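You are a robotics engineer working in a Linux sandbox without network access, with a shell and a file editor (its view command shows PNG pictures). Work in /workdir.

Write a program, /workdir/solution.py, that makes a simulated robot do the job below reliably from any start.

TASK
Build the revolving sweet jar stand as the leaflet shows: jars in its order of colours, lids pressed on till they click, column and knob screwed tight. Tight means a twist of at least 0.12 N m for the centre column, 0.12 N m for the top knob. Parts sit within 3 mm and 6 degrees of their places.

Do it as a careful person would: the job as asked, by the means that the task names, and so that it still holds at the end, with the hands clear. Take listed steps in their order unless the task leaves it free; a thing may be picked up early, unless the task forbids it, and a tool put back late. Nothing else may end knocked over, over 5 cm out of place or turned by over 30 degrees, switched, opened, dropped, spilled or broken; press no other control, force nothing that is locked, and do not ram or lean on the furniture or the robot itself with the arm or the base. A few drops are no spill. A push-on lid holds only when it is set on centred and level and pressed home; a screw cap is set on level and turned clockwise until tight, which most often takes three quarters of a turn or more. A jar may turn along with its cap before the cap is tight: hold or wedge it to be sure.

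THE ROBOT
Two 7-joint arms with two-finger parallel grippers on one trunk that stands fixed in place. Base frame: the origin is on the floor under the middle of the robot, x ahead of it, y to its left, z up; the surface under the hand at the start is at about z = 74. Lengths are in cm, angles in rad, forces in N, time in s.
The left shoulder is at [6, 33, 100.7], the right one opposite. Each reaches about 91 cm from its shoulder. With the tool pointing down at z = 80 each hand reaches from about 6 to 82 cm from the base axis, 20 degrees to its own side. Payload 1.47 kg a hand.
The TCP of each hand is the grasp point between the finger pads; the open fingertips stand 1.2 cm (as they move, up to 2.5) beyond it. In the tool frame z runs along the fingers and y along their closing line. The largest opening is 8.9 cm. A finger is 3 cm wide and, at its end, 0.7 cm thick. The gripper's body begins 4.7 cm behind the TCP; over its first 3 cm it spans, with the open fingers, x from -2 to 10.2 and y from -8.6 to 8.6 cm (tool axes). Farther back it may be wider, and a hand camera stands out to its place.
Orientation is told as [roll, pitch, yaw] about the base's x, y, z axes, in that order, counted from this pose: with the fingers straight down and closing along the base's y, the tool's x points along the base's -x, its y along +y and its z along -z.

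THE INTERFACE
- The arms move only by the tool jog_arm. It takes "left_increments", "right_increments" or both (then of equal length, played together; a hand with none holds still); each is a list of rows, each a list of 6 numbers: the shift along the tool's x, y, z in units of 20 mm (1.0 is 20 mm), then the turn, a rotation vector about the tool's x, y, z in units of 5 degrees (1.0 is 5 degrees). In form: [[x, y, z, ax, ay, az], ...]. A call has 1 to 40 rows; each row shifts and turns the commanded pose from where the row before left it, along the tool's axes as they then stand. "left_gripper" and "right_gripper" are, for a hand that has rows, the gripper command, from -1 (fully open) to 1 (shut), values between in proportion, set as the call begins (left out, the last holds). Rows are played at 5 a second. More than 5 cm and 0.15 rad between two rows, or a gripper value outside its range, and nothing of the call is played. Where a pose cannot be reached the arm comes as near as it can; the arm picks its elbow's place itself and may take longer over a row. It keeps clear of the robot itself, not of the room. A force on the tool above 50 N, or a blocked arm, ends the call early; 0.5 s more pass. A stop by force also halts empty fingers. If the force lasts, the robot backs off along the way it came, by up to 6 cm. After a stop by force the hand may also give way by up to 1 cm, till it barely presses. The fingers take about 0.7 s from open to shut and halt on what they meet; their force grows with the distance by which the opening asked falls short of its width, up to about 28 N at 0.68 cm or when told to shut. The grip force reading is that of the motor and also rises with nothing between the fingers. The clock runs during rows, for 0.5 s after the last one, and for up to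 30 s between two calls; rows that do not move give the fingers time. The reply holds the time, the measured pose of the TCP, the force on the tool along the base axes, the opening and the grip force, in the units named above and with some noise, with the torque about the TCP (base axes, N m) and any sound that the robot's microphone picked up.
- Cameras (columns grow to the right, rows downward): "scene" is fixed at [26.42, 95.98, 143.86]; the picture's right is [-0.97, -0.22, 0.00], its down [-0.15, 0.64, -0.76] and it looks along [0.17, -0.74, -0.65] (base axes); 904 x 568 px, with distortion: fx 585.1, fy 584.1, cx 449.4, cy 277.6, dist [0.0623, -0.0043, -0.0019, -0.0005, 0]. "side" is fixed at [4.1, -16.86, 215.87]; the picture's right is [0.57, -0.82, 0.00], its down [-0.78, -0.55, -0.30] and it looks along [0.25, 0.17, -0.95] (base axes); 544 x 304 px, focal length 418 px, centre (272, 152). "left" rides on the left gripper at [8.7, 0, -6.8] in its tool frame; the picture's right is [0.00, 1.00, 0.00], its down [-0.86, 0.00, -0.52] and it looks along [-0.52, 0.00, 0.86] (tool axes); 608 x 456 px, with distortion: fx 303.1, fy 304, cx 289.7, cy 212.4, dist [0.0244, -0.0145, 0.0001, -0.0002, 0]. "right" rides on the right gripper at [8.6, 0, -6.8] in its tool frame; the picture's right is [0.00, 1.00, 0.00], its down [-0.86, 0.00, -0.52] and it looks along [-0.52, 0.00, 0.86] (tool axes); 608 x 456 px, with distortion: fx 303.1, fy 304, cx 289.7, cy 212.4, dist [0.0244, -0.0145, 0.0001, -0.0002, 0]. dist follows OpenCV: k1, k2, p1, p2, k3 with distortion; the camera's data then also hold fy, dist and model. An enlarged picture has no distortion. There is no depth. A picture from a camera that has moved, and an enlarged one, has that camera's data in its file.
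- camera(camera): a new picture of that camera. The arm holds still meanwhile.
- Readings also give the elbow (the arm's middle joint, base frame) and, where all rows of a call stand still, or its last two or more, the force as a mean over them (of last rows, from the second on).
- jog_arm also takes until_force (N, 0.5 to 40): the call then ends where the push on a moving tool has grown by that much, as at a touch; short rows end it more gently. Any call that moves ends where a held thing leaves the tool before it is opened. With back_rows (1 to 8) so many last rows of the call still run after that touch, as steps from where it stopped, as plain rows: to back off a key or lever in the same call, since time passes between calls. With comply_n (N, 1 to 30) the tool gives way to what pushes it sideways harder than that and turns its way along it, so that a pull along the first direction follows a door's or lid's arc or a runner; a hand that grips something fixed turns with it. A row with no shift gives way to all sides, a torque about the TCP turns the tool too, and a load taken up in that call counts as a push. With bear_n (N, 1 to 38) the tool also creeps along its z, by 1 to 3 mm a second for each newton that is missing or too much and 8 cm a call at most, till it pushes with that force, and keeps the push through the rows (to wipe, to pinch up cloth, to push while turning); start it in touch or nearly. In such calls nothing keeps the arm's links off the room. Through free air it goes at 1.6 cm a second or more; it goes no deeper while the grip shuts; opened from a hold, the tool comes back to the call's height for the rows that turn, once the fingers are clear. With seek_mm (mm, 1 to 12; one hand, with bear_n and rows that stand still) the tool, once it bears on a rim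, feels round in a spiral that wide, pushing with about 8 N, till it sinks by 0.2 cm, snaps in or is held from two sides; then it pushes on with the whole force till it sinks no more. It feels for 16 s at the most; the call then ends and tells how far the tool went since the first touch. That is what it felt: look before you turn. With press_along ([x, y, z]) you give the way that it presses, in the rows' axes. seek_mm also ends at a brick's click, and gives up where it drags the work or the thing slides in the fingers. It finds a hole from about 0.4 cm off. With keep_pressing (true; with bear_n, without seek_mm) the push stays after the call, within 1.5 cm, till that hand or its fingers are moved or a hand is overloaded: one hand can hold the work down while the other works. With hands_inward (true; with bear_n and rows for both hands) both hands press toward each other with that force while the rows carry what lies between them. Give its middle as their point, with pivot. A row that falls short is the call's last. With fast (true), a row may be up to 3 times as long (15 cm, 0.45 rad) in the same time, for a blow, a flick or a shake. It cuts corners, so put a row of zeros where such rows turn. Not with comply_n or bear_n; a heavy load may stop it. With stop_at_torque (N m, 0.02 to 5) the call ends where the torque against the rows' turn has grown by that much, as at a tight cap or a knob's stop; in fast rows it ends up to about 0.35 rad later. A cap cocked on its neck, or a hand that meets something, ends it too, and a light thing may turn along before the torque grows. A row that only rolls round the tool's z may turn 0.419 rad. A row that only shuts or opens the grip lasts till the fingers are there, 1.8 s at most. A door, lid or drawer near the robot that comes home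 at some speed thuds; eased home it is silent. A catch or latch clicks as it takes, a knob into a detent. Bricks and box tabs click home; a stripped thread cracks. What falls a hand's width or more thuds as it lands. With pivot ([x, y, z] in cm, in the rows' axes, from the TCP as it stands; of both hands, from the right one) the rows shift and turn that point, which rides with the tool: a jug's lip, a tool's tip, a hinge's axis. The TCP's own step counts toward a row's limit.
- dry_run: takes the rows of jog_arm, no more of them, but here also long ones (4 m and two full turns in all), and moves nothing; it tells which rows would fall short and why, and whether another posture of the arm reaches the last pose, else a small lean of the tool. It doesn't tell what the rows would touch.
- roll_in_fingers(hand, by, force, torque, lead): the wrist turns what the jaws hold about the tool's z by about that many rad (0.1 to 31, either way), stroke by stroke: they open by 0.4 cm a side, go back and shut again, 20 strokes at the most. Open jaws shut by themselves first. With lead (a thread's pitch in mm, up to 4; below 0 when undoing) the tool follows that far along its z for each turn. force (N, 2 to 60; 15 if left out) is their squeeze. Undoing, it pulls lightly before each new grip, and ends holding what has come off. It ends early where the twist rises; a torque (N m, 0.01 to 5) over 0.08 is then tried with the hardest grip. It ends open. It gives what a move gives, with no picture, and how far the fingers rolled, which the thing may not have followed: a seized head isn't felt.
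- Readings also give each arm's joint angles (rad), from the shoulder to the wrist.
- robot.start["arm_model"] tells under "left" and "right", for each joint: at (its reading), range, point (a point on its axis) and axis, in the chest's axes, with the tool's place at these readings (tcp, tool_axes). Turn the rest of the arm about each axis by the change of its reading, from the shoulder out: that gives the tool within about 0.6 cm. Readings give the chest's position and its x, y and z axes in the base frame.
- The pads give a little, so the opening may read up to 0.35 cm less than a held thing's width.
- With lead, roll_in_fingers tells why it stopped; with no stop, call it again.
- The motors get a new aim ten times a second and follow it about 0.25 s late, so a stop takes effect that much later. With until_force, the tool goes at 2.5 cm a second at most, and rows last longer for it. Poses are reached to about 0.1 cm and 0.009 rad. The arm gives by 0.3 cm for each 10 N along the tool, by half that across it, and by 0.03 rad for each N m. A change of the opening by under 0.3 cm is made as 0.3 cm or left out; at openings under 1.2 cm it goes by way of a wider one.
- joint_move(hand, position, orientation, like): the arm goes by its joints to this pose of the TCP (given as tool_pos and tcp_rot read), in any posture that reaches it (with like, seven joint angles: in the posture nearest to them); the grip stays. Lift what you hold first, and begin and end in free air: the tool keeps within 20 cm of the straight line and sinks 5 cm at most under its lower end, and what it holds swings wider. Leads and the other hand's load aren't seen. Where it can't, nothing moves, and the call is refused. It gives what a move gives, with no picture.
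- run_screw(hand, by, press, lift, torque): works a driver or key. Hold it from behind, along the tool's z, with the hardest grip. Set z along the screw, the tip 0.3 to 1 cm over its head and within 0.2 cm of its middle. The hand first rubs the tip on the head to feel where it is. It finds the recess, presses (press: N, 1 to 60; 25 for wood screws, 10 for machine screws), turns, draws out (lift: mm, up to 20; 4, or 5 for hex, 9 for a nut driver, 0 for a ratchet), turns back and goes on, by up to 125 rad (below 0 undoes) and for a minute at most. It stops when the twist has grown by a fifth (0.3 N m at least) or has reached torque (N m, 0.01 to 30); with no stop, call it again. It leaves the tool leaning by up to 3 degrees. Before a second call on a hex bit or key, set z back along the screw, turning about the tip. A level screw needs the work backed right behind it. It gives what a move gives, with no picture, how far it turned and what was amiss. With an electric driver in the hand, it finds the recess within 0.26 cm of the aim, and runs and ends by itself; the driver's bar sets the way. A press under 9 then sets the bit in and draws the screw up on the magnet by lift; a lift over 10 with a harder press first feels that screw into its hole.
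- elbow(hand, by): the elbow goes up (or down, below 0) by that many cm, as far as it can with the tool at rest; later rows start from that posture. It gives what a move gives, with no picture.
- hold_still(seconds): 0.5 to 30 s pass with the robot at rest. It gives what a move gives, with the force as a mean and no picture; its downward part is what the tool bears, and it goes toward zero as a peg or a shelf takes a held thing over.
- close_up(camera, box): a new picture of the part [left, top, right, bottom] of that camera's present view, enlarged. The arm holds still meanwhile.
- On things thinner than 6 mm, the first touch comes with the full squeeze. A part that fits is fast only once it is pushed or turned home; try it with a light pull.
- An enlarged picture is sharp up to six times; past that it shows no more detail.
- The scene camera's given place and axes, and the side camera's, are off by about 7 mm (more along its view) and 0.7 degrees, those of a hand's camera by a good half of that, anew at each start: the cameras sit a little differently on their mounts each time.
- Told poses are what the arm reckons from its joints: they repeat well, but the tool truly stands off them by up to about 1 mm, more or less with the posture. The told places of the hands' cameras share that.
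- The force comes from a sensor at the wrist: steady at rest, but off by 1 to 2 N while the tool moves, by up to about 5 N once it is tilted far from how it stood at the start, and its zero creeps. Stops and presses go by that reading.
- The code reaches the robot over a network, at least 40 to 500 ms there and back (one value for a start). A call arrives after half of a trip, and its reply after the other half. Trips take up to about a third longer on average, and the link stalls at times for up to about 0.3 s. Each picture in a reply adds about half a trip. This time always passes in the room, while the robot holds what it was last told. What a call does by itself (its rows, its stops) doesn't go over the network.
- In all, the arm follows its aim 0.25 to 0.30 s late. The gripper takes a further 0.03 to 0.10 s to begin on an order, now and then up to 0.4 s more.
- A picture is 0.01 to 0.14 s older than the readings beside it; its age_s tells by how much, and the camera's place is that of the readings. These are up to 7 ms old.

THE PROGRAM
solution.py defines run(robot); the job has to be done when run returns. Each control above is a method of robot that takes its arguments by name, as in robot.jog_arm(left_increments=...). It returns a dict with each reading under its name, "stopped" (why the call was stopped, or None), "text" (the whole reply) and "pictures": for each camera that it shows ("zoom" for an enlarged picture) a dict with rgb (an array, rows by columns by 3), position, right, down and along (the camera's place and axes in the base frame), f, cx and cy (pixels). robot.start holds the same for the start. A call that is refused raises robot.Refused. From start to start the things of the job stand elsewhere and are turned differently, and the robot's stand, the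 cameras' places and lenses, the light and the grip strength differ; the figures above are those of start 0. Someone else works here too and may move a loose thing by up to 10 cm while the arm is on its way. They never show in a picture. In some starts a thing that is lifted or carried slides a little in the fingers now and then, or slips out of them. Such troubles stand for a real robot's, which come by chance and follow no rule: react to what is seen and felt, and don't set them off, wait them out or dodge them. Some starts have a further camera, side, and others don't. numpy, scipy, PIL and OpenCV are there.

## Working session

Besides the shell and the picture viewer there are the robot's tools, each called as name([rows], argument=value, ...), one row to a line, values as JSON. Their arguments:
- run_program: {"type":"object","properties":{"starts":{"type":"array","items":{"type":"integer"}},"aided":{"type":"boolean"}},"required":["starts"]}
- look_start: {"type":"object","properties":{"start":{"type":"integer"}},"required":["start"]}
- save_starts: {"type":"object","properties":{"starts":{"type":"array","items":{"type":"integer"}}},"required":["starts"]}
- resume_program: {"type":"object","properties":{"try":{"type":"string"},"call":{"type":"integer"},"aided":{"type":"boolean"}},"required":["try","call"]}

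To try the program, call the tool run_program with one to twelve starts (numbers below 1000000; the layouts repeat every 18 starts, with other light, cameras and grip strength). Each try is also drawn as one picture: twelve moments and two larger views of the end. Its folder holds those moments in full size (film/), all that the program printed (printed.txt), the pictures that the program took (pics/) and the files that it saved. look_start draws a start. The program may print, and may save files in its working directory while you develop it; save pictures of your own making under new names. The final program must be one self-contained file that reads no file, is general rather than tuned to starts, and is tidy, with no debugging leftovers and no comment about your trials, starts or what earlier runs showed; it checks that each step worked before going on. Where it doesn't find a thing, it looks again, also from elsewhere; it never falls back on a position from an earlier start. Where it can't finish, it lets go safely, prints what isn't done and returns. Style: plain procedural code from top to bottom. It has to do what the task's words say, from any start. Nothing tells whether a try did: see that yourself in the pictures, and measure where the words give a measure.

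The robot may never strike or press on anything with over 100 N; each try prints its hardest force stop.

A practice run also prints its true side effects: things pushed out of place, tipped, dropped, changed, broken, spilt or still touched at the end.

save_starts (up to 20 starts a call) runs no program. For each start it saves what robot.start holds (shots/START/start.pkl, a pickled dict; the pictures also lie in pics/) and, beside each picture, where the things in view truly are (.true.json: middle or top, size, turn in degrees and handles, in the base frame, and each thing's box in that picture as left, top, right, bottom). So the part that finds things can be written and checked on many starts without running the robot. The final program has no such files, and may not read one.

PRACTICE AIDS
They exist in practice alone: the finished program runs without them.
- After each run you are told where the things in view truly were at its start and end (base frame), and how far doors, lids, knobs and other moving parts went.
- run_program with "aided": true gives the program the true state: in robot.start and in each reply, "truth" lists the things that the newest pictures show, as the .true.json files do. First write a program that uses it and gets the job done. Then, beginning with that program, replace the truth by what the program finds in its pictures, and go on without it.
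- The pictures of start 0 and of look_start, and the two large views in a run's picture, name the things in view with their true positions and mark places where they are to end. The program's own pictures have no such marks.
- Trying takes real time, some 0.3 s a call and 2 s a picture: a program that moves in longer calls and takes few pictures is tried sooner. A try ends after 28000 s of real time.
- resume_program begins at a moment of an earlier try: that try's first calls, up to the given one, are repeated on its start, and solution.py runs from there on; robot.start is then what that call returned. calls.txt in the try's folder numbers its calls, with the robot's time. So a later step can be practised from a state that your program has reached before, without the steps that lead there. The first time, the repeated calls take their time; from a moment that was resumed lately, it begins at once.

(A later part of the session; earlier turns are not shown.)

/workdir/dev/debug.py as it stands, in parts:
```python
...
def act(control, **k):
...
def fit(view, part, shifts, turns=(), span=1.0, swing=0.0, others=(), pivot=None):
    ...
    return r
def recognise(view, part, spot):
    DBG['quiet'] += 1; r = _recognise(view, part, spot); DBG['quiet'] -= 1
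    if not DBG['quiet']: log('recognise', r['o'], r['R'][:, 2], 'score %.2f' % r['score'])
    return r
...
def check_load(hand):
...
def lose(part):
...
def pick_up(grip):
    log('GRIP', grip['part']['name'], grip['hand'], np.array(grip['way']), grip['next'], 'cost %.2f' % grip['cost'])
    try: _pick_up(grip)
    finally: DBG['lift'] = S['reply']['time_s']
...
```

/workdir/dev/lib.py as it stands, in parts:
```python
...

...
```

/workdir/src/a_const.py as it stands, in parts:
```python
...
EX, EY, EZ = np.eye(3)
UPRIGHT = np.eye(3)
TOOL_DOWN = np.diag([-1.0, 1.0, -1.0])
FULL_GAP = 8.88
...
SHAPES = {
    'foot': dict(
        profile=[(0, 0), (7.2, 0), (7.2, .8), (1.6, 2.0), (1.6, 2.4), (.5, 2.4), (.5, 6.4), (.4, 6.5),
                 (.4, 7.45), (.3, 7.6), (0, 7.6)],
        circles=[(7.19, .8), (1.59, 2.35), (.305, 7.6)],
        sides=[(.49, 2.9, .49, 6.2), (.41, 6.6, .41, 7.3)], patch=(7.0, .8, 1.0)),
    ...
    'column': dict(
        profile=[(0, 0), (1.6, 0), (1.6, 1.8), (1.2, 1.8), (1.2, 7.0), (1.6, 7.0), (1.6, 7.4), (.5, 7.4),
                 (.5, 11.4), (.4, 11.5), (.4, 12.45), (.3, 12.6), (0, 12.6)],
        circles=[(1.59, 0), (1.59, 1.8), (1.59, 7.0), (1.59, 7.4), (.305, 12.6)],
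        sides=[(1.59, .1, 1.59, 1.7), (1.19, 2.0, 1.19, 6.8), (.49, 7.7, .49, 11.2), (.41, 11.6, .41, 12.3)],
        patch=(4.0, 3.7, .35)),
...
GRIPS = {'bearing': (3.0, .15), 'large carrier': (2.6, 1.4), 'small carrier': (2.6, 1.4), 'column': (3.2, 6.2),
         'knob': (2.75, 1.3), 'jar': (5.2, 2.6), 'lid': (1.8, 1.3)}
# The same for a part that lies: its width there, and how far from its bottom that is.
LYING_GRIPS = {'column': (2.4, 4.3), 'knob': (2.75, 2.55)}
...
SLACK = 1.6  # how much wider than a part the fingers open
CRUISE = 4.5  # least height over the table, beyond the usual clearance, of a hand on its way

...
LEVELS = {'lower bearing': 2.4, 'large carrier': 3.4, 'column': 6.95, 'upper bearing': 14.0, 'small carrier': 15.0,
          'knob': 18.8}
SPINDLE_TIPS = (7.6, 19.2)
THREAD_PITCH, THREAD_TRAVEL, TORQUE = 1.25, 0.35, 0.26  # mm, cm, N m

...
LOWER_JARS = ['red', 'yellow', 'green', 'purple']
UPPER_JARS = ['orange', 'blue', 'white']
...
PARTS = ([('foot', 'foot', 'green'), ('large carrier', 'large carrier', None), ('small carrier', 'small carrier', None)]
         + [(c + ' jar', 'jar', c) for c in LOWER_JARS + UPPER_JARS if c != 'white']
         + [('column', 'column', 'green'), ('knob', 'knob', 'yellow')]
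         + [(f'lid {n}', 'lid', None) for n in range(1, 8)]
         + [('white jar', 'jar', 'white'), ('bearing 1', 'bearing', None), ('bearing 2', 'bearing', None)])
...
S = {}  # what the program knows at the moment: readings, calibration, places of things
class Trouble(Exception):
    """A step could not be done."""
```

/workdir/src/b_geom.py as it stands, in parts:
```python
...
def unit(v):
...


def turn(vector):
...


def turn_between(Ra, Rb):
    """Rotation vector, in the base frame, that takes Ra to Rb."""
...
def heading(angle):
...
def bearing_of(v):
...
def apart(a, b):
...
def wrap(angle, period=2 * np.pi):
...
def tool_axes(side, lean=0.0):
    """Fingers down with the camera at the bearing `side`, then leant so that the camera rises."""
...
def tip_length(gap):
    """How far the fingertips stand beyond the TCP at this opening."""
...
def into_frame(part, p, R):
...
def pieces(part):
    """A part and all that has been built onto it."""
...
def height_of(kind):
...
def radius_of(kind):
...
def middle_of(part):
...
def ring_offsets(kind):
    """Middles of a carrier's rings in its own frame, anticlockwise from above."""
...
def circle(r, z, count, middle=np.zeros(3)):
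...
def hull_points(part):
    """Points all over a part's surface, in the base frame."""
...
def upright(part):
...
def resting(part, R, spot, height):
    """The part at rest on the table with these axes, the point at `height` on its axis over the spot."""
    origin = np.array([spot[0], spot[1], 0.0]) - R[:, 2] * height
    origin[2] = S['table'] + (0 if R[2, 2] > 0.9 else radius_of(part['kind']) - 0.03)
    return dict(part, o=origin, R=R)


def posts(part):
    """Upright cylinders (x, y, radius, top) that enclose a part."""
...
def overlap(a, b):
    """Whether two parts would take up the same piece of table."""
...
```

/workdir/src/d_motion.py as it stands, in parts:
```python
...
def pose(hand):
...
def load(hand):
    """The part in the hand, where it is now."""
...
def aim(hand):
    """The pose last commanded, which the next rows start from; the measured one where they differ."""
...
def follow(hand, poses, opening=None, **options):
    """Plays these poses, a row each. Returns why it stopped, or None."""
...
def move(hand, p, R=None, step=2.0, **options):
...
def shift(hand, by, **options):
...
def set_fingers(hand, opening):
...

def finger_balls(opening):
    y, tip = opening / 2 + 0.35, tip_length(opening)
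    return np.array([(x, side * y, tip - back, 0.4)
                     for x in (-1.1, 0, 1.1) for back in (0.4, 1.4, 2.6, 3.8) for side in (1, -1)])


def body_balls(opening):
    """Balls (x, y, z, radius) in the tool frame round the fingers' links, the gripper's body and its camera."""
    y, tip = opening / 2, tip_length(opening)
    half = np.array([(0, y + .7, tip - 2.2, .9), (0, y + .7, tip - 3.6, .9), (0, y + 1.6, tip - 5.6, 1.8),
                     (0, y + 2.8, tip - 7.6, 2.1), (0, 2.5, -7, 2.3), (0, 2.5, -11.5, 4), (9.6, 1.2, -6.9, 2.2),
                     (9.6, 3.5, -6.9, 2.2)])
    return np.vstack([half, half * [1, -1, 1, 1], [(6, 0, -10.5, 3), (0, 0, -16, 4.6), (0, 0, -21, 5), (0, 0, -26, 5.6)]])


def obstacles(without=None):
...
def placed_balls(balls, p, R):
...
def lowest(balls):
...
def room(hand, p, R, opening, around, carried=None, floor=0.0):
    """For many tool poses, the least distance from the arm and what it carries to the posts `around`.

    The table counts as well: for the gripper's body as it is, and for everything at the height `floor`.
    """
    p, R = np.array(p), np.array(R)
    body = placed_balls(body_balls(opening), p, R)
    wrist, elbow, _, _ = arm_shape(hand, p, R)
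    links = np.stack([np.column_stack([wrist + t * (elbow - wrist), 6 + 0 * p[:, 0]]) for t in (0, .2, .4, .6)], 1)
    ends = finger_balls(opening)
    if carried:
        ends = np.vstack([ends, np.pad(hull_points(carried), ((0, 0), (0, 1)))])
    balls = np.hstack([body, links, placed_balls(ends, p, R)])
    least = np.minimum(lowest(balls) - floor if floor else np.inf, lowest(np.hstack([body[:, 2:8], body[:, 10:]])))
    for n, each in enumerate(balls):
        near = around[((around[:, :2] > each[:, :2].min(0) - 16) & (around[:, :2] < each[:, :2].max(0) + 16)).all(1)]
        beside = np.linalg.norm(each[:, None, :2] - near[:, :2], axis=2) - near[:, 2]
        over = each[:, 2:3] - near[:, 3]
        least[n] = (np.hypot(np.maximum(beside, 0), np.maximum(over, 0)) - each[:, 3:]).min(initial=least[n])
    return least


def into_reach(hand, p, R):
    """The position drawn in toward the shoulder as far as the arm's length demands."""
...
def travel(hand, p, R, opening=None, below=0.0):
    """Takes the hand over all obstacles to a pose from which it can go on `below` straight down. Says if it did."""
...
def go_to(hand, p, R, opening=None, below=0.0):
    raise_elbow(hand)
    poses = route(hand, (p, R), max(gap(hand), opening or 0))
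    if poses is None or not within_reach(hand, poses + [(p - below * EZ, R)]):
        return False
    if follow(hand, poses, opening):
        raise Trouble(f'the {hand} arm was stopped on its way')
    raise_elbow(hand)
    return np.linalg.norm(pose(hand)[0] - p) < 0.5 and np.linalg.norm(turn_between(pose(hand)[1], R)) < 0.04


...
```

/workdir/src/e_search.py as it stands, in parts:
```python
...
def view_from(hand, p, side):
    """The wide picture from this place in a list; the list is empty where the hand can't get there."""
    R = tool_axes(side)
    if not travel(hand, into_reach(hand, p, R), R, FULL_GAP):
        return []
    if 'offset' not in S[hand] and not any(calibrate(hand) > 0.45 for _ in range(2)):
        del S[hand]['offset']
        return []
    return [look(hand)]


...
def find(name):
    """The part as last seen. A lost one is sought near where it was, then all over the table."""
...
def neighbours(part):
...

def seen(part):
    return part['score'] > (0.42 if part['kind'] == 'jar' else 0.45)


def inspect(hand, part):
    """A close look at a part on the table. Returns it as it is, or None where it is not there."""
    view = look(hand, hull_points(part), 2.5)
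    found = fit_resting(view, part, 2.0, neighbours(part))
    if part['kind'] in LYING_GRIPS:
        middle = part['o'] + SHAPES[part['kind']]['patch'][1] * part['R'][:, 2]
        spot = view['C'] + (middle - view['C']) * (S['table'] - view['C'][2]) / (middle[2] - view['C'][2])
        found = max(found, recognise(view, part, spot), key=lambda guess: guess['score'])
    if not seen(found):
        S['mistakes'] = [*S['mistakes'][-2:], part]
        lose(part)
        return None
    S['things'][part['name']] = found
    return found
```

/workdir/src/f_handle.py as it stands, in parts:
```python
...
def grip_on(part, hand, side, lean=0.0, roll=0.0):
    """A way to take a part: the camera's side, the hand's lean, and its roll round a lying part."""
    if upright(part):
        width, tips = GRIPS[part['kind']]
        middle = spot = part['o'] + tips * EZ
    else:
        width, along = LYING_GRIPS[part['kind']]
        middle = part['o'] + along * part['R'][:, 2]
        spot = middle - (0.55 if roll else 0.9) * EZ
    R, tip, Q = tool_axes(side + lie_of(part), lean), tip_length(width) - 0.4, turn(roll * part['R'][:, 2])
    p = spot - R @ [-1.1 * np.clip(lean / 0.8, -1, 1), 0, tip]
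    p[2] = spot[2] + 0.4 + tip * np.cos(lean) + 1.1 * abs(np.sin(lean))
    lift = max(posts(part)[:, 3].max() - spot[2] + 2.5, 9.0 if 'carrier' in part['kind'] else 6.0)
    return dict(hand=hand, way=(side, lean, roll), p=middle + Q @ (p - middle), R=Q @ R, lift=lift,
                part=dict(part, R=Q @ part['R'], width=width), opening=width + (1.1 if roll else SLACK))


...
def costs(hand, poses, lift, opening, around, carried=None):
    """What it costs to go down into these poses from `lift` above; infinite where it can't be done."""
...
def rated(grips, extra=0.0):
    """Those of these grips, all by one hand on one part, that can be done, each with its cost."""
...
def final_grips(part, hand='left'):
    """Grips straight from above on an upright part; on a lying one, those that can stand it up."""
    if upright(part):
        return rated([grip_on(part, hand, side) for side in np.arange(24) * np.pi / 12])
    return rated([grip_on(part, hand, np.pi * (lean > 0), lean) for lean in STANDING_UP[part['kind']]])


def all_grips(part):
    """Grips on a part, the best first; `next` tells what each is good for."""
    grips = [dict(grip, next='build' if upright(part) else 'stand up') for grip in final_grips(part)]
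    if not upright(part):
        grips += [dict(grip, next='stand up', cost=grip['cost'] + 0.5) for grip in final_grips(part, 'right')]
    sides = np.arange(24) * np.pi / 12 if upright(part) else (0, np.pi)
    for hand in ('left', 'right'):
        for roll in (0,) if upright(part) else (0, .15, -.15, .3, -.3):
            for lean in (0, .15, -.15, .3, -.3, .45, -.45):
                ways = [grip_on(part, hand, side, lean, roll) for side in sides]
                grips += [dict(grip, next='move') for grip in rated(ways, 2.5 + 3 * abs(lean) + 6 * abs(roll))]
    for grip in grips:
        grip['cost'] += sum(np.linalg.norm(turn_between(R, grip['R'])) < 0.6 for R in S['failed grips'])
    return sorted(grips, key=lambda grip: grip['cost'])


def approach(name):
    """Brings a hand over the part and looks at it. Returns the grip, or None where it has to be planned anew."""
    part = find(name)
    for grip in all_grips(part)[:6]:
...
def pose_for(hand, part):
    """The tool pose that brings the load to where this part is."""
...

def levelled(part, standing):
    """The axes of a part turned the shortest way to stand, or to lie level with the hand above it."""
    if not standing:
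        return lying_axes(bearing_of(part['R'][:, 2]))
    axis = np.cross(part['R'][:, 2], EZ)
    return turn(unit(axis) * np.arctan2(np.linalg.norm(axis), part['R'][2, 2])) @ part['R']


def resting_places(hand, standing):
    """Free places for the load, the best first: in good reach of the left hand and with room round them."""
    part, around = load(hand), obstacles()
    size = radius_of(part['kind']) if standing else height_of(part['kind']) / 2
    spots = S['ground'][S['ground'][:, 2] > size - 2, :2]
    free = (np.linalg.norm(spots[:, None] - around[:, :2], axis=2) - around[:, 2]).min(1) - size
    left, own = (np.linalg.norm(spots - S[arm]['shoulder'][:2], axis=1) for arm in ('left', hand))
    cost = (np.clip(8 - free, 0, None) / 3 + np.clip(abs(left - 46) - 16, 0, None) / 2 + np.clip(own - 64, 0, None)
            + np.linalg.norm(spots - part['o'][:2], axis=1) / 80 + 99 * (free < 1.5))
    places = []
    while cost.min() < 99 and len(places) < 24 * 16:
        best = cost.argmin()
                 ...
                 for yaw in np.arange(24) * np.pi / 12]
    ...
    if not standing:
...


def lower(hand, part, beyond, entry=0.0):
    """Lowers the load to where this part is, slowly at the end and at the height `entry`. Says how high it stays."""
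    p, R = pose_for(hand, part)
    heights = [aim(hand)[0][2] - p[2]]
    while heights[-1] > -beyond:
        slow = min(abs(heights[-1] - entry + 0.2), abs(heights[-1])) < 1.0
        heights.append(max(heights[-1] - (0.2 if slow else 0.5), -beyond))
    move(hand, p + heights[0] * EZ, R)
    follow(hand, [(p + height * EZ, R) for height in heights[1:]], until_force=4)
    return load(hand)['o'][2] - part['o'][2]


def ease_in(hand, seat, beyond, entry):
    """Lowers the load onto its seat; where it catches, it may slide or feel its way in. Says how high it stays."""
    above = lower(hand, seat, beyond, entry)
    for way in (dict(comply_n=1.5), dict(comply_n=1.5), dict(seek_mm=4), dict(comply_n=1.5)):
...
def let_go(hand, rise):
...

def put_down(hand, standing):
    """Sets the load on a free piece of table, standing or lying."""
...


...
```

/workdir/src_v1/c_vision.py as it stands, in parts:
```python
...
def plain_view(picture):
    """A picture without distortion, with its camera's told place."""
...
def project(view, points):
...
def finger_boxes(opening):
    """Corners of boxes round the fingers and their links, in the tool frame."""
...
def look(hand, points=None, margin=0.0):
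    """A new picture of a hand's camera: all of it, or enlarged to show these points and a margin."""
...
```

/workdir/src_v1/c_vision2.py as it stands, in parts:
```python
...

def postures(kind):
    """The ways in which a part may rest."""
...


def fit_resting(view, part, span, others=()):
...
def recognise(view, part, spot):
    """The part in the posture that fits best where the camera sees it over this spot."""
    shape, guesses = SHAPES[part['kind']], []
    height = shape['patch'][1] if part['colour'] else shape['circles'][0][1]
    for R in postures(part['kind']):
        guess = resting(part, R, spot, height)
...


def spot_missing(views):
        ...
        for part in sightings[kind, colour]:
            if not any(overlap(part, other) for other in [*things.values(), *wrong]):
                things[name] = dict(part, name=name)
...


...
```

View /workdir/v/s.jpg

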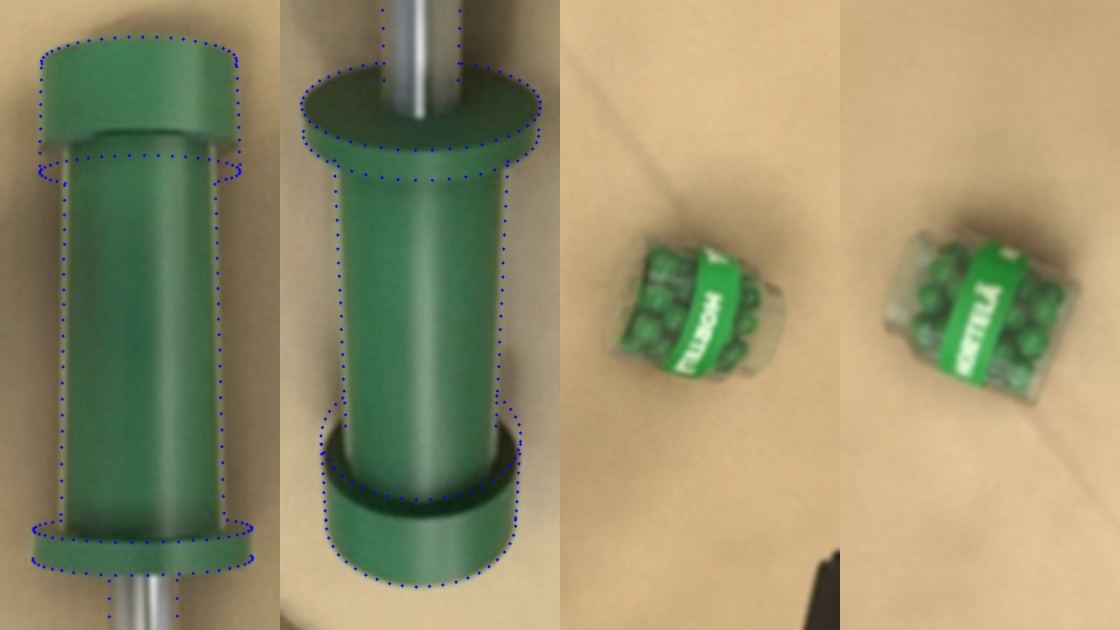

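```bash
cd /workdir && ls runs/021_start8/film runs/021_start12/film | head -32 | tr '\n' ' '; ls runs/021_start12/pics | head -5; python3 - <<'EOF'
exec(open('dev/lib.py').read())
f=sorted(glob.glob('runs/021_start8/film/*'))
print([ (x.split('/')[-1],cv2.imread(x).shape) for x in f[-3:] if x.endswith('png')])
# overlay hand balls on start scene pictures
ims=[]
for s in sorted(glob.glob('shots/*/start.pkl'))[:18:5]:
    st=pickle.load(open(s,'rb')); v=plain_view(st['pictures']['scene'])
    p=np.array(st['left_tool_pos']); R=Rotation.from_euler('xyz',st['left_tcp_rot']).as_matrix()@TOOL_DOWN
    k=2; im=cv2.resize(v['rgb'][:,:,::-1],None,fx=k,fy=k,interpolation=cv2.INTER_CUBIC)
    for b in placed_balls(body_balls(8.88),p[None],R[None])[0]:
        u=project(v,b[:3]); cv2.circle(im,tuple(int(a) for a in u*k),int(k*b[3]*v['f']/((b[:3]-v['C'])@v['A'][2])),(255,0,0),1)
    ims.append(cv2.getRectSubPix(im,(400,520),tuple(float(a) for a in project(v,p+[-2,0,13])*k)))
cv2.imwrite('v/s.jpg',np.hstack(ims))
EOF
```

```text
runs/021_start12/film: 00_0s.png 01_31s.png 02_93s.png 03_124s.png 04_165s.png 05_295s.png 06_372s.png 07_515s.png 08_641s.png 09_856s.png 10_1193s.png 11_1281s.png  runs/021_start8/film: 00_0s.png 01_41s.png 02_86s.png 03_131s.png 04_167s.png 05_243s.png 06_380s.png 07_530s.png 08_658s.png 09_962s.png 10_1123s.png 11_1258s.png 000_left.json
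000_left.png
000_right.json
000_right.png
000_scene.json
[('09_962s.png', (400, 640, 3)), ('10_1123s.png', (400, 640, 3)), ('11_1258s.png', (400, 640, 3))]
```

View /workdir/v/s.jpg

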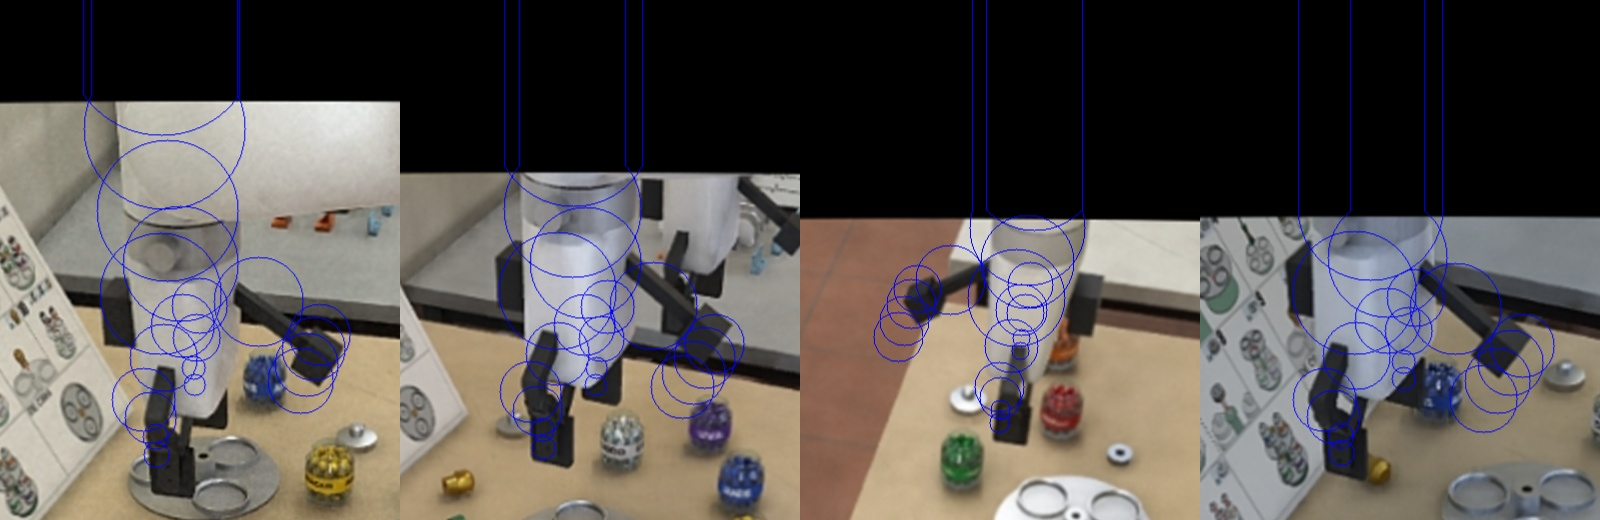

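```bash
cd /workdir && python3 - <<'EOF'
exec(open('dev/lib.py').read())
ims=[]
for s in sorted(glob.glob('shots/*/start.pkl')):
    st=pickle.load(open(s,'rb')); v=plain_view(st['pictures']['scene'])
    p=np.array(st['left_tool_pos']); R=Rotation.from_euler('xyz',st['left_tcp_rot']).as_matrix()@TOOL_DOWN
    if project(v,p+[0,0,16])[1]<5: continue
    k=3; im=cv2.resize(v['rgb'][:,:,::-1],None,fx=k,fy=k,interpolation=cv2.INTER_CUBIC)
    def box(c,col):
        u=project(v,p+np.array(c)@R.T)*k+1; cv2.polylines(im,[cv2.convexHull(u.astype(np.int32))],True,col,1)
    for b in finger_boxes(8.88)[:2]: box(b,(0,255,0))
    box([(x,y,z) for x in(-5.2,-2.5) for y in(-2,2) for z in(-13,-8.5)],(0,0,255))
    ims.append(cv2.getRectSubPix(im,(320,400),tuple(float(a) for a in project(v,p+[0,0,7])*k)))
cv2.imwrite('v/s.jpg',np.hstack(ims[:10:2])); print(len(ims))
EOF
```

```text
13
```

View /workdir/v/s.jpg

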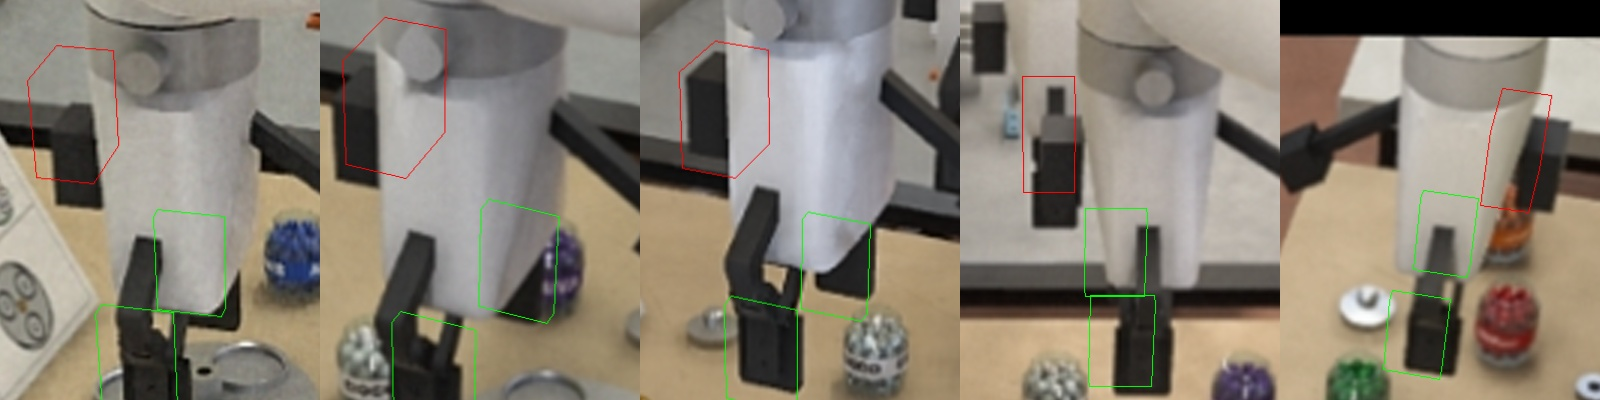

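```bash
cd /workdir && cp -r src src_v2 && cat > dev/ed.py <<'EOF'
def sub(f, a, b):
    f='/workdir/src/'+f if '/' not in f else f
    s=open(f).read(); assert s.count(a)==1, (f,a,s.count(a)); open(f,'w').write(s.replace(a,b))
def fn(f, name, new):
    """replace a whole top-level function"""
    import re
    f='/workdir/src/'+f; s=open(f).read(); i=s.index('def %s('%name)
    m=re.search(r'\n\n\n(?=\S)',s[i:]); j=i+m.start() if m else len(s.rstrip('\n'))
    open(f,'w').write(s[:i]+new.strip('\n')+s[j:] if new else s[:i]+s[j+3:])
EOF
python3 - <<'EOF'
exec(open('dev/ed.py').read())
A='a_const.py'
sub(A,"(1.6, 1.8), (1.2, 1.8)","(1.6, 1.4), (1.2, 1.4)"); sub(A,"(1.59, 1.8), (1.59, 7.0)","(1.59, 1.4), (1.59, 7.0)")
sub(A,"(1.59, .1, 1.59, 1.7), (1.19, 2.0, 1.19, 6.8)","(1.59, .1, 1.59, 1.3), (1.19, 1.6, 1.19, 6.8)")
s=open('src/'+A).read(); i=s.index("# The same for a part that lies"); j=s.index("SLACK =")
s=s[:i]+'''# Parts that have fallen over. tilts: how far from upright they can rest; width, along: where they are held;
# leans: leans of the hand (above 0 with the camera up) that leave room over the table before and after righting;
# righted: the tilt at which they are let go to stand.
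FALLEN = {
    'column': dict(tilts=[np.pi / 2], width=2.4, along=4.3, leans=(.85, -.52), righted=0.0),
    'knob': dict(tilts=[np.pi / 2], width=2.75, along=2.55, leans=(1.05, -.52), righted=0.0),
    'jar': dict(tilts=[np.pi / 2], width=5.2, along=3.2, leans=(.85, -.55), righted=0.0),
    'lid': dict(tilts=[2.41, np.pi / 2], width=4.7, along=0.5, leans=(1.05, -.52), righted=0.84),
    'bearing': dict(tilts=[np.pi / 2], width=3.0, along=0.5, leans=(.4, -.4), righted=0.7),
}
'''+s[j:]
s=s.replace("THREAD_PITCH, THREAD_TRAVEL, TORQUE = 1.25, 0.35, 0.26  # mm, cm, N m","THREAD_PITCH, TORQUE = 1.25, 0.26  # mm, N m\nTHREAD_TURN = {'column': 18.7, 'knob': 37.5}  # how far they turn from the thread's start until they are home")
open('src/'+A,'w').write(s)
B='b_geom.py'
fn(B,'lying_axes','''
def tilt_of(part):
    return np.arctan2(np.hypot(*part['R'][:2, 2]), part['R'][2, 2])


def tilted_axes(angle, tilt):
    """Axes of a part whose top leans by `tilt` toward this bearing."""
    return turn(EZ * angle) @ turn(EY * tilt)


def levelled(part, tilt=0.0):
    """The axes of a part turned the shortest way to stand, or to rest at a tilt with the hand above it."""
    if tilt:
        return tilted_axes(bearing_of(part['R'][:, 2]), tilt)
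    return turn(unit(np.cross(part['R'][:, 2], EZ)) * tilt_of(part)) @ part['R']
''')
sub(B,"(0 if R[2, 2] > 0.9 else radius_of(part['kind']) - 0.03)","max(r * np.hypot(*R[:2, 2]) - z * R[2, 2] for r, z in SHAPES[part['kind']]['profile'])")
V='c_vision2.py'
fn(V,'postures','''
def postures(part):
    """The ways in which a part may rest. Apart from the two screws, only a part that was lost can have fallen over."""
    kind = part['kind']
    if 'rings' in SHAPES[kind]:
        return [turn(EZ * a) for a in np.arange(12) * np.pi / 6 / SHAPES[kind]['rings'][0]]
    if kind in THREAD_TURN or (kind in FALLEN and part['name'] in S['last seen']):
        return [UPRIGHT] + [tilted_axes(a, tilt) for a in np.arange(20) * np.pi / 10 for tilt in FALLEN[kind]['tilts']]
    return [UPRIGHT]
''')
sub(V,"postures(part['kind'])","postures(part)")
sub(V,"""            if not any(overlap(part, other) for other in [*things.values(), *wrong]):""","""            if not any(overlap(part, other) for other in things.values()) and sum(overlap(part, w) for w in wrong) < 2:""")
D='d_motion.py'
fn(D,'finger_balls','''
def finger_balls(opening):
    """Balls (x, y, z, radius) in the tool frame round the fingers."""
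    y, tip = opening / 2, tip_length(opening)
    half = np.array([(x, y + .35, tip - back, .4) for x in (-1.1, 0, 1.1) for back in (.4, 1.4, 2.6, 3.8)]
                    + [(0, y + .7, tip - back, .9) for back in (2.2, 3.6)])
    return np.vstack([half, half * [1, -1, 1, 1]])
''')
fn(D,'body_balls','''
def body_balls(opening):
    """The same for the fingers' links, the gripper's body, its camera and the box on its back."""
    y, tip = opening / 2, tip_length(opening)
    half = np.array([(0, y + 1.6, tip - 5.6, 1.8), (0, y + 2.8, tip - 7.6, 2.1), (0, 2.5, -7, 2.3), (0, 2.5, -11.5, 4),
                     (0, 4, -15.5, 1.6), (9.6, 1.2, -6.9, 2.2), (9.6, 3.5, -6.9, 2.2), (-4, .5, -9.2, 1.5),
                     (-4, .5, -11.3, 1.5)])
    return np.vstack([half, half * [1, -1, 1, 1], [(6, 0, -10.5, 3), (0, 0, -16, 4.6), (0, 0, -21, 5), (0, 0, -26, 5.6)]])
''')
sub(D,"lowest(np.hstack([body[:, 2:8], body[:, 10:]])))","lowest(body))")
sub(D,"""    if follow(hand, poses, opening):
        raise""","""    if follow(hand, poses, opening):
        S['bumped'] = hand
        raise""")
E='e_search.py'
sub(E,"into_reach(hand, p, R), R, FULL_GAP):","into_reach(hand, p, R), R, None if S[hand]['load'] else FULL_GAP):")
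fn(E,'seen','''
def seen(part):
    """Whether enough of a part's edges were found."""
    return part['score'] > {'column': 0.32, 'knob': 0.32, 'lid': 0.5, 'bearing': 0.45}.get(part['kind'], 0.38)
''')
fn(E,'inspect','''
def inspect(hand, part):
    """A close look at a part on the table. Returns it as it is, or None where it is not there."""
    view = look(hand, hull_points(part), 2.5)
    found = fit_resting(view, part, 2.0, neighbours(part))
    if part['kind'] in FALLEN and len(postures(part)) > 1:
        middle = part['o'] + telling_height(part) * part['R'][:, 2]
        spot = view['C'] + (middle - view['C']) * (S['table'] - view['C'][2]) / (middle[2] - view['C'][2])
        found = max(found, recognise(view, part, spot), key=lambda guess: guess['score'])
    if not seen(found):
        S['mistakes'] = [*S['mistakes'][-5:], part]
        lose(part)
        return None
    S['things'][part['name']] = found
    return found
''')
sub(V,"""    shape, guesses = SHAPES[part['kind']], []
    height = shape['patch'][1] if part['colour'] else shape['circles'][0][1]
""","""    height, guesses = telling_height(part), []
""")
sub(V,"def recognise(",'''def telling_height(part):
    """Where on its axis the colour or the circle lies by which a part is spotted."""
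    shape = SHAPES[part['kind']]
    return shape['patch'][1] if part['colour'] else shape['circles'][0][1]


def recognise(''')
F='f_handle.py'
sub(F,"width, along = LYING_GRIPS[part['kind']]\n        middle = part['o'] + along * part['R'][:, 2]","width = FALLEN[part['kind']]['width']\n        middle = part['o'] + FALLEN[part['kind']]['along'] * part['R'][:, 2]")
sub(F,"STANDING_UP[part['kind']]","FALLEN[part['kind']]['leans']")
fn(F,'all_grips','''
def all_grips(part):
    """Grips on a part, the best first. Each is `ready` for building, or tells at what `tilt` to set the part down."""
    if upright(part):
        grips = [dict(grip, ready=True, tilt=0.0) for grip in final_grips(part)]
        sides, rolls, tilt = np.arange(24) * np.pi / 12, (0,), 0.0
    else:
        grips = [dict(grip, ready=False, tilt=FALLEN[part['kind']]['righted'], cost=grip['cost'] + 0.5 * (hand == 'right'))
                 for hand in ('left', 'right') for grip in final_grips(part, hand)]
        sides, rolls, tilt = (0, np.pi), (0, .15, -.15, .3, -.3, .5, -.5), tilt_of(part)
    for hand in ('left', 'right'):
        for roll in rolls:
            for lean in (0, .15, -.15, .3, -.3, .45, -.45, .65, .85):
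                ways = rated([grip_on(part, hand, side, lean, roll) for side in sides], 2.5 + 3 * abs(lean) + 6 * abs(roll))
                grips += [dict(grip, ready=False, tilt=tilt) for grip in ways]
    for grip in grips:
        grip['cost'] += sum(np.linalg.norm(turn_between(R, grip['R'])) < 0.6 for R in S['failed grips'])
    return sorted(grips, key=lambda grip: grip['cost'])
''')
fn(F,'levelled','')
fn(F,'resting_places','''
def resting_places(hand, tilt):
    """Free places for the load, the best first: in good reach of the left hand and with room round them."""
    part, around = load(hand), obstacles()
    size = max(radius_of(part['kind']), height_of(part['kind']) / 2 if tilt else 0)
    spots = S['ground'][S['ground'][:, 2] > size - 2, :2]
    free = (np.linalg.norm(spots[:, None] - around[:, :2], axis=2) - around[:, 2]).min(1) - size
    left, own, stand, way = (np.linalg.norm(spots - point[:2], axis=1) for point in
                             (S['left']['shoulder'], S[hand]['shoulder'], S['things']['foot']['o'], part['o']))
    cost = (np.clip(8 - free, 0, None) / 3 + np.clip(abs(left - 46) - 16, 0, None) / 2 + np.clip(own - 64, 0, None)
            + np.clip(SITE + 3 - stand, 0, None) / 2 + way / 80 + 99 * (free < 1.5))
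    places = []
    while cost.min() < 99 and len(places) < 24 * 16:
        best = cost.argmin()
        there = [resting(part, turn(yaw * EZ) @ levelled(part, tilt), spots[best], height_of(part['kind']) / 2)
                 for yaw in np.arange(24) * np.pi / 12]
        more = costs(hand, [pose_for(hand, place) for place in there], 8.0, part['width'] + SLACK, around, S[hand]['load'])
        places += [(cost[best] + extra + abs(wrap(n * np.pi / 12)) / 10, place)
                   for n, (extra, place) in enumerate(zip(more, there))]
        cost[np.linalg.norm(spots - spots[best], axis=1) < 5] = 99
    places = sorted([place for place in places if np.isfinite(place[0])], key=lambda place: place[0])[:60]
    if tilt > 1:
        places = [(cost + min([grip['cost'] for grip in final_grips(place)], default=20), place) for cost, place in places]
    return [place for _, place in sorted(places, key=lambda place: place[0])]
''')
fn(F,'lower','''
def lower(hand, part, beyond, entry=0.0):
    """Lowers the load to where this part is, slowly at the end and at the height `entry`.

    Says how high it stays; where it meets nothing down to `beyond` that place, minus infinity.
    """
    p, R = pose_for(hand, part)
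    heights = [aim(hand)[0][2] - p[2]]
    while heights[-1] > -beyond or len(heights) < 2:
        slow = min(abs(heights[-1] - entry + 0.2), heights[-1]) < 1.0
        heights.append(heights[-1] - (0.2 if slow else 0.5))
    move(hand, p + heights[0] * EZ, R)
    touched = follow(hand, [(p + height * EZ, R) for height in heights[1:]], until_force=4)
    return load(hand)['o'][2] - part['o'][2] if touched else -np.inf
''')
fn(F,'put_down','''
def put_down(hand, tilt):
    """Sets the load on a free piece of table at this tilt."""
    for place in resting_places(hand, tilt)[:30:3]:
        p, R = pose_for(hand, place)
        if not travel(hand, p + 3 * EZ, R, below=3):
            continue
        check_load(hand)
        place = resting(load(hand), levelled(load(hand), tilt), middle_of(place), height_of(place['kind']) / 2)
        if abs(lower(hand, place, 0.7)) < 0.7:
            let_go(hand, max(posts(place)[:, 3].max() - p[2] + 5, 4))
            S['things'][place['name']] = place
            if 0 < tilt < 1:
                lose(place)
            return
        shift(hand, 4 * EZ)
    raise Trouble(f"there is no free place for the {load(hand)['name']}")
''')
fn(F,'take','''
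def lift(name):
    """Picks a part up in the best way there is. Returns the grip."""
    for _ in range(6):
        grip = approach(name)
        if grip:
            pick_up(grip)
            return grip
    raise Trouble(f'the {name} could not be made out')


def take(name):
    """Gets the part upright into the left hand, by way of standing it up or moving it nearer where need be."""
    for _ in range(6):
        grip = lift(name)
        if grip['ready']:
            return
        put_down(grip['hand'], grip['tilt'])
    raise Trouble(f'the {name} could not be taken')
''')
sub(A,"CRUISE =","SITE, LOWER_SITE = 16.0, 12.5  # within these radii the finished stand and its lower tier are in the hand's way\nCRUISE =")
EOF
cat > src/g_build.py <<'EOF'


# ---------------------------------------------------------------- the stand

def stand_parts():
    """The foot and the carriers on it, from the bottom up; all else rides on one of them."""
    return [name for name in ('foot', 'large carrier', 'small carrier') if name == 'foot' or name in S['used']]


def on_axis(level):
    return S['things']['foot']['o'] + LEVELS[level] * EZ


def over_ring(carrier, ring, height, spread=1.0):
    base = S['things'][carrier]
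    return base['o'] + base['R'] @ (spread * ring_offsets(carrier)[ring] + height * EZ)


def in_the_way(part, hand):
    return neighbours(part) + ([load(hand)] if S[hand]['load'] else [])


def update_stand(found):
    moved = (middle_of(found) - middle_of(S['things'][found['name']])) * [1, 1, 0]
    for name in stand_parts():
        S['things'][name]['o'] = S['things'][name]['o'] + moved
    S['things'][found['name']] = found


def sight(guide, swing=0.12):
    """Looks at the foot or a carrier with all that is on it, and brings the stand up to date. Returns the view."""
    part = S['things'][guide]
    view = look('left', np.vstack([hull_points(piece) for piece in pieces(part)]), 0.5)
    if guide == 'foot':
        found = fit(view, part, [EX, EY], (), 1.0, others=in_the_way(part, 'left'))
    else:
        part = dict(part, R=turn(0.3 * turn_between(part['R'], levelled(part))) @ part['R'])
        found = fit(view, part, [0.1 * EX, 0.1 * EY], [0.15 * EZ, 0.04 * EX, 0.04 * EY], 0.5, swing,
                    in_the_way(part, 'left'))
    if not seen(found):
        return None
    update_stand(found)
    return view


def find_stand():
    """Seeks the stand from above, all round the place where it was."""
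    part = S['things'][stand_parts()[-1]]
    hand = 'right' if S['left']['load'] and 'rings' in SHAPES[S['left']['load']['kind']] else 'left'
    top = max(posts(S['things'][name])[:, 3].max() for name in stand_parts())
    steps = np.arange(-10, 11, 4.0)
    for side in bearing_of(part['o'] - S[hand]['shoulder']) + np.array([0, 1.5, -1.5]):
        for view in view_from(hand, (part['o'] + 4 * heading(side)) * [1, 1, 0] + (top + 19) * EZ, side):
            others = [load(hand)] if S[hand]['load'] else []
            found = max([fit(view, dict(part, o=part['o'] + [x, y, 0]), [EX, EY], (), 2.5, others=others)
                         for x in steps for y in steps if np.hypot(x, y) < 12], key=lambda guess: guess['score'])
            if part['name'] != 'foot':
                swing = np.pi / SHAPES[part['kind']]['rings'][0]
                found = fit(view, found, [EX, EY], [0.15 * EZ], 1.0, swing, others)
            if seen(found):
                update_stand(found)
                return
    raise Trouble('the stand was not found')


def find_foot():
    """Looks at the bare foot from close by, which also tells the table's height."""
    for side in (0.0, 1.2, -1.2, 0.6):
        foot = find('foot')
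        R = tool_axes(bearing_of(foot['o'] - S['left']['shoulder']) + side)
        if travel('left', foot['o'] + 16 * EZ, R) and inspect('left', foot):
            view = look('left', hull_points(S['things']['foot']), 0.5)
            foot = fit(view, S['things']['foot'], [EX, EY, EZ], (), 0.5, others=neighbours(foot))
            if not seen(foot):
                continue
            S['table'] = foot['o'][2]
            for part in S['things'].values():
                part.update(resting(part, part['R'], part['o'], 0))
            S['things']['foot'] = foot
            return
    raise Trouble('the foot was not found')


# ---------------------------------------------------------------- building

def from_stand(name):
    """How far a loose part is from the stand's axis; a lost one counts as nearest."""
    return apart(middle_of(S['things'][name]), S['things']['foot']['o']) if name in S['things'] else 0.0


def unused(kind):
    """The names of the loose parts of this kind, the nearest to the stand first."""
    return sorted([name for name, its_kind, _ in PARTS if its_kind == kind and name not in S['used']], key=from_stand)


def make_room():
    """Moves those parts away that the growing stand would hem in before their turn comes."""
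    late = ['knob', *[colour + ' jar' for colour in UPPER_JARS], *unused('lid')[len(LOWER_JARS):]]
    for name in list(S['things']):
        if name not in ('foot', 'large carrier') and from_stand(name) < (SITE if name in late else LOWER_SITE):
            grip = lift(name)
            put_down(grip['hand'], grip['tilt'])


def hover_over(seat, height):
    """Carries the load to this height above its seat, with the hand turned to where it has most room."""
    part, around = load('left'), obstacles()
    yaws = np.arange(-18, 18) * np.pi / 18
    poses = [pose_for('left', dict(o=seat, R=turn(yaw * EZ) @ levelled(part))) for yaw in yaws]
    around = around[around[:, 3] > seat[2] + GRIPS[part['kind']][1]]
    total = costs('left', poses, height, part['width'] + SLACK, around) + np.abs(yaws) / 20
    for n in np.argsort(total)[:8]:
        if np.isfinite(total[n]) and travel('left', poses[n][0] + height * EZ, poses[n][1], below=height):
            return
    raise Trouble(f"the {part['name']} can't be brought to its place")


def set_in(name, guide, seat_of, entry):
    """Takes a part and lowers it until it bears on its seat, which it enters `entry` higher up. It stays in the hand."""
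    take(name)
    hover_over(seat_of(), entry + 2.5)
    for _ in range(4):
        check_load('left')
        if 'carrier' in name or sight(guide):
            seat = dict(o=seat_of(), R=levelled(load('left')))
            if -0.8 < ease_in('left', seat, 0.9, entry) < 0.3:
                return
            if shift('left', (seat['o'][2] + entry + 2.5 - load('left')['o'][2]) * EZ, step=0.3, until_force=10):
                raise Trouble(f'the {name} is stuck')
            if 'carrier' not in name:
                continue
        find_stand()
        hover_over(seat_of(), entry + 2.5)
    raise Trouble(f'the {name} does not go into its place')


def thread_on(name, level, guide):
    """Lowers a part over the spindle onto its level. Returns it as it sits there."""
    entry = min(tip for tip in SPINDLE_TIPS if tip > LEVELS[level]) - LEVELS[level]
    set_in(name, guide, lambda: on_axis(level), entry)
    return dict(load('left'), o=on_axis(level), R=levelled(load('left')))


def leave(part, base, guide, rise, swing=0.12):
    """Lets go of a part that is built onto `base`, and sees that it stays there."""
    S['used'].append(part['name'])
    if base:
        carrier = S['things'][base]
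        carrier['riders'] = [*carrier.get('riders', ()), into_frame(part, carrier['o'], carrier['R'])]
    else:
        S['things'][part['name']] = part
    let_go('left', rise)
    view = sight(guide, swing)
    if view and base:
        *rest, part = pieces(S['things'][base])
        found = fit(view, part, [0.2 * EX, 0.2 * EY], (), 0.4, others=rest + neighbours(S['things'][base]))


def add_bearing(level):
    leave(thread_on(unused('bearing')[0], level, 'foot'), 'foot', 'foot', 9)


def add_carrier(name):
    leave(thread_on(name, name, 'foot'), None, name, 10)


def screw_down(name):
    """Turns the held part clockwise until the twist tells that it is tight. Says if it went home."""
    turned = 0.0
    while turned < THREAD_TURN[name] + 25:
        reply = act('roll_in_fingers', hand='left', by=31, lead=THREAD_PITCH, torque=TORQUE, force=15)
        turned += max(reply['fingers rolled'], 1.0)
        if 'torque' in str(reply['stopped']):
            if turned > THREAD_TURN[name] - 7:
                return True
            act('roll_in_fingers', hand='left', by=-turned - 1, lead=-THREAD_PITCH, force=30)
            return False
    return False


def add_screw(name, guide):
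    part = thread_on(name, name, guide)
    S['left']['load'] = None
    tight = any(screw_down(name) for _ in range(3))
    sunk = THREAD_TURN[name] / (2 * np.pi) * THREAD_PITCH / 10
    leave(dict(part, o=part['o'] - sunk * EZ, R=UPRIGHT), 'foot', guide, 9, np.pi / SHAPES[guide]['rings'][0])
    if not tight:
        raise Trouble(f'the {name} does not get tight')


def add_jar(name, carrier, ring):
    def seat_of():
        return over_ring(carrier, ring, 0.3, 1.015) * [1, 1, 0] + (on_axis(carrier)[2] + 0.3) * EZ

    set_in(name, carrier, seat_of, 0.9)
    leave(dict(load('left'), o=over_ring(carrier, ring, 0.3), R=S['things'][carrier]['R']), carrier, carrier, 8)


def add_lid(carrier, ring):
    S['clicked'] = False
    set_in(unused('lid')[0], carrier, lambda: over_ring(carrier, ring, 5.8), 0.7)
    leave(dict(load('left'), o=over_ring(carrier, ring, 5.8), R=S['things'][carrier]['R']), carrier, carrier, 4)


def press_lid(carrier, ring):
    """Presses on the lid's knob with the shut fingertips, harder each time, until it clicks."""
    def touch():
        return over_ring(carrier, ring, 5.8 + height_of('lid')) + tip_length(0) * EZ

    if apart(pose('left')[0], touch()) > 1.5:
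        for side in np.arange(12) * np.pi / 6:
            if travel('left', touch() + 4 * EZ, tool_axes(side), 0.0, 5.0) and sight(carrier):
                break
        else:
            raise Trouble('the lid is out of reach')
    set_fingers('left', 0)
    move('left', touch() + 1.0 * EZ)
    move('left', touch() - 1.2 * EZ, step=0.2, until_force=3)
    for push in (20, 30, 38):
        if not S['clicked']:
            follow('left', [aim('left')] * 8, bear_n=push)
    shift('left', 4 * EZ)
    if not S['clicked']:
        sight(carrier)
        raise Trouble('the lid did not click')


# ---------------------------------------------------------------- the job

def steps():
    """The leaflet's steps in their order: what is done, and how."""
    def tier(carrier, colours):
        jars = [(f'the {colour} jar', add_jar, colour + ' jar', carrier, n) for n, colour in enumerate(colours)]
        lids = [(f'{what} the lid of the {colour} jar', step, carrier, n) for n, colour in enumerate(colours)
                for what, step in (('setting on', add_lid), ('pressing', press_lid))]
        return jars + lids

    return [('finding the parts', survey), ('finding the foot', find_foot),
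            ('the lower bearing', add_bearing, 'lower bearing'), ('making room', make_room),
            ('the large carrier', add_carrier, 'large carrier'), ('the column', add_screw, 'column', 'large carrier'),
            *tier('large carrier', LOWER_JARS),
            ('the upper bearing', add_bearing, 'upper bearing'), ('the small carrier', add_carrier, 'small carrier'),
            ('the knob', add_screw, 'knob', 'small carrier'), *tier('small carrier', UPPER_JARS)]


def recover():
    """Frees both hands after a step that went wrong."""
    for hand in ('left', 'right'):
        if S[hand]['load']:
            part = load(hand)
            tilts = [0.0, *FALLEN.get(part['kind'], {}).get('tilts', [])]
            put_down(hand, min(tilts, key=lambda tilt: abs(tilt - tilt_of(part))))


def do(step, *arguments):
    """Does a step, with new tries where it goes wrong. Says if it got done."""
    S['failed grips'] = []
    for _ in range(6):
        try:
            recover()
            step(*arguments)
            return True
        except (Trouble, S['robot'].Refused) as trouble:
            print('Trouble:', trouble)
            if 'not found' in str(trouble):
                break
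    return False


def run(robot):
    S.clear()
    S.update({'robot': robot, 'reply': robot.start, 'table': 74.0, 'things': {}, 'used': [], 'mistakes': [],
              'last seen': {}, 'leaflet': np.zeros((0, 4)), 'clicked': False, 'bumped': None})
    for hand in ('left', 'right'):
        shoulder = robot.start['arm_model'][hand]['point'][0] @ np.array(robot.start['chest axes'])
        S[hand] = dict(shoulder=robot.start['chest position'] + shoulder, load=None, parked=False)
    to_do = steps()
    while to_do and do(*to_do[0][1:]):
        to_do.pop(0)
    do(park, 'left')
    print('Not done: ' + ', '.join(step[0] for step in to_do) if to_do else 'The stand is built.')
EOF
sed -i "s/grip\['next'\], 'cost/grip['ready'], grip['tilt'], 'cost/" dev/debug.py
python3 - <<'EOF'
exec(open('dev/lib.py').read())
for d in sorted(glob.glob('runs/019_*')+glob.glob('runs/021_*')):
    f=sorted(glob.glob(d+'/state_*.pkl'))[3]; S.clear(); S.update(pickle.load(open(f,'rb'))[0])
    late = ['knob', *[colour + ' jar' for colour in UPPER_JARS], *unused('lid')[4:]]
    print(d[5:], [(n,round(from_stand(n),1)) for n in S['things'] if n not in('foot','large carrier') and from_stand(n)<(SITE if n in late else LOWER_SITE)], 'nearest', sorted(round(from_stand(n),1) for n in S['things'])[1:5])
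EOF
ls runs/021_start7/state* | head -4
```

```text
019_start1 [] nearest [15.1, 15.3, 18.2, 22.8]
019_start2 [] nearest [16.1, 16.7, 16.8, 20.6]
019_start3 [] nearest [14.8, 15.9, 18.1, 18.9]
019_start4 [] nearest [16.0, 17.6, 19.7, 20.2]
019_start5 [] nearest [16.2, 17.1, 17.7, 18.3]
019_start6 [('lid 1', 11.9)] nearest [11.9, 14.3, 14.3, 15.8]
021_start10 [('knob', 12.4)] nearest [12.4, 16.2, 16.4, 16.6]
021_start11 [] nearest [14.7, 15.7, 18.0, 18.6]
021_start12 [('knob', 13.9)] nearest [12.6, 13.9, 13.9, 14.6]
021_start13 [] nearest [13.8, 16.9, 21.1, 22.8]
021_start14 [] nearest [16.8, 17.1, 19.2, 21.7]
021_start7 [] nearest [15.8, 16.3, 18.0, 20.5]
021_start8 [] nearest [16.3, 17.0, 17.2, 19.8]
021_start9 [('knob', 13.4)] nearest [13.4, 14.6, 15.4, 15.9]
runs/021_start7/state_0000.pkl
runs/021_start7/state_0026.pkl
runs/021_start7/state_0030.pkl
runs/021_start7/state_0047.pkl
```

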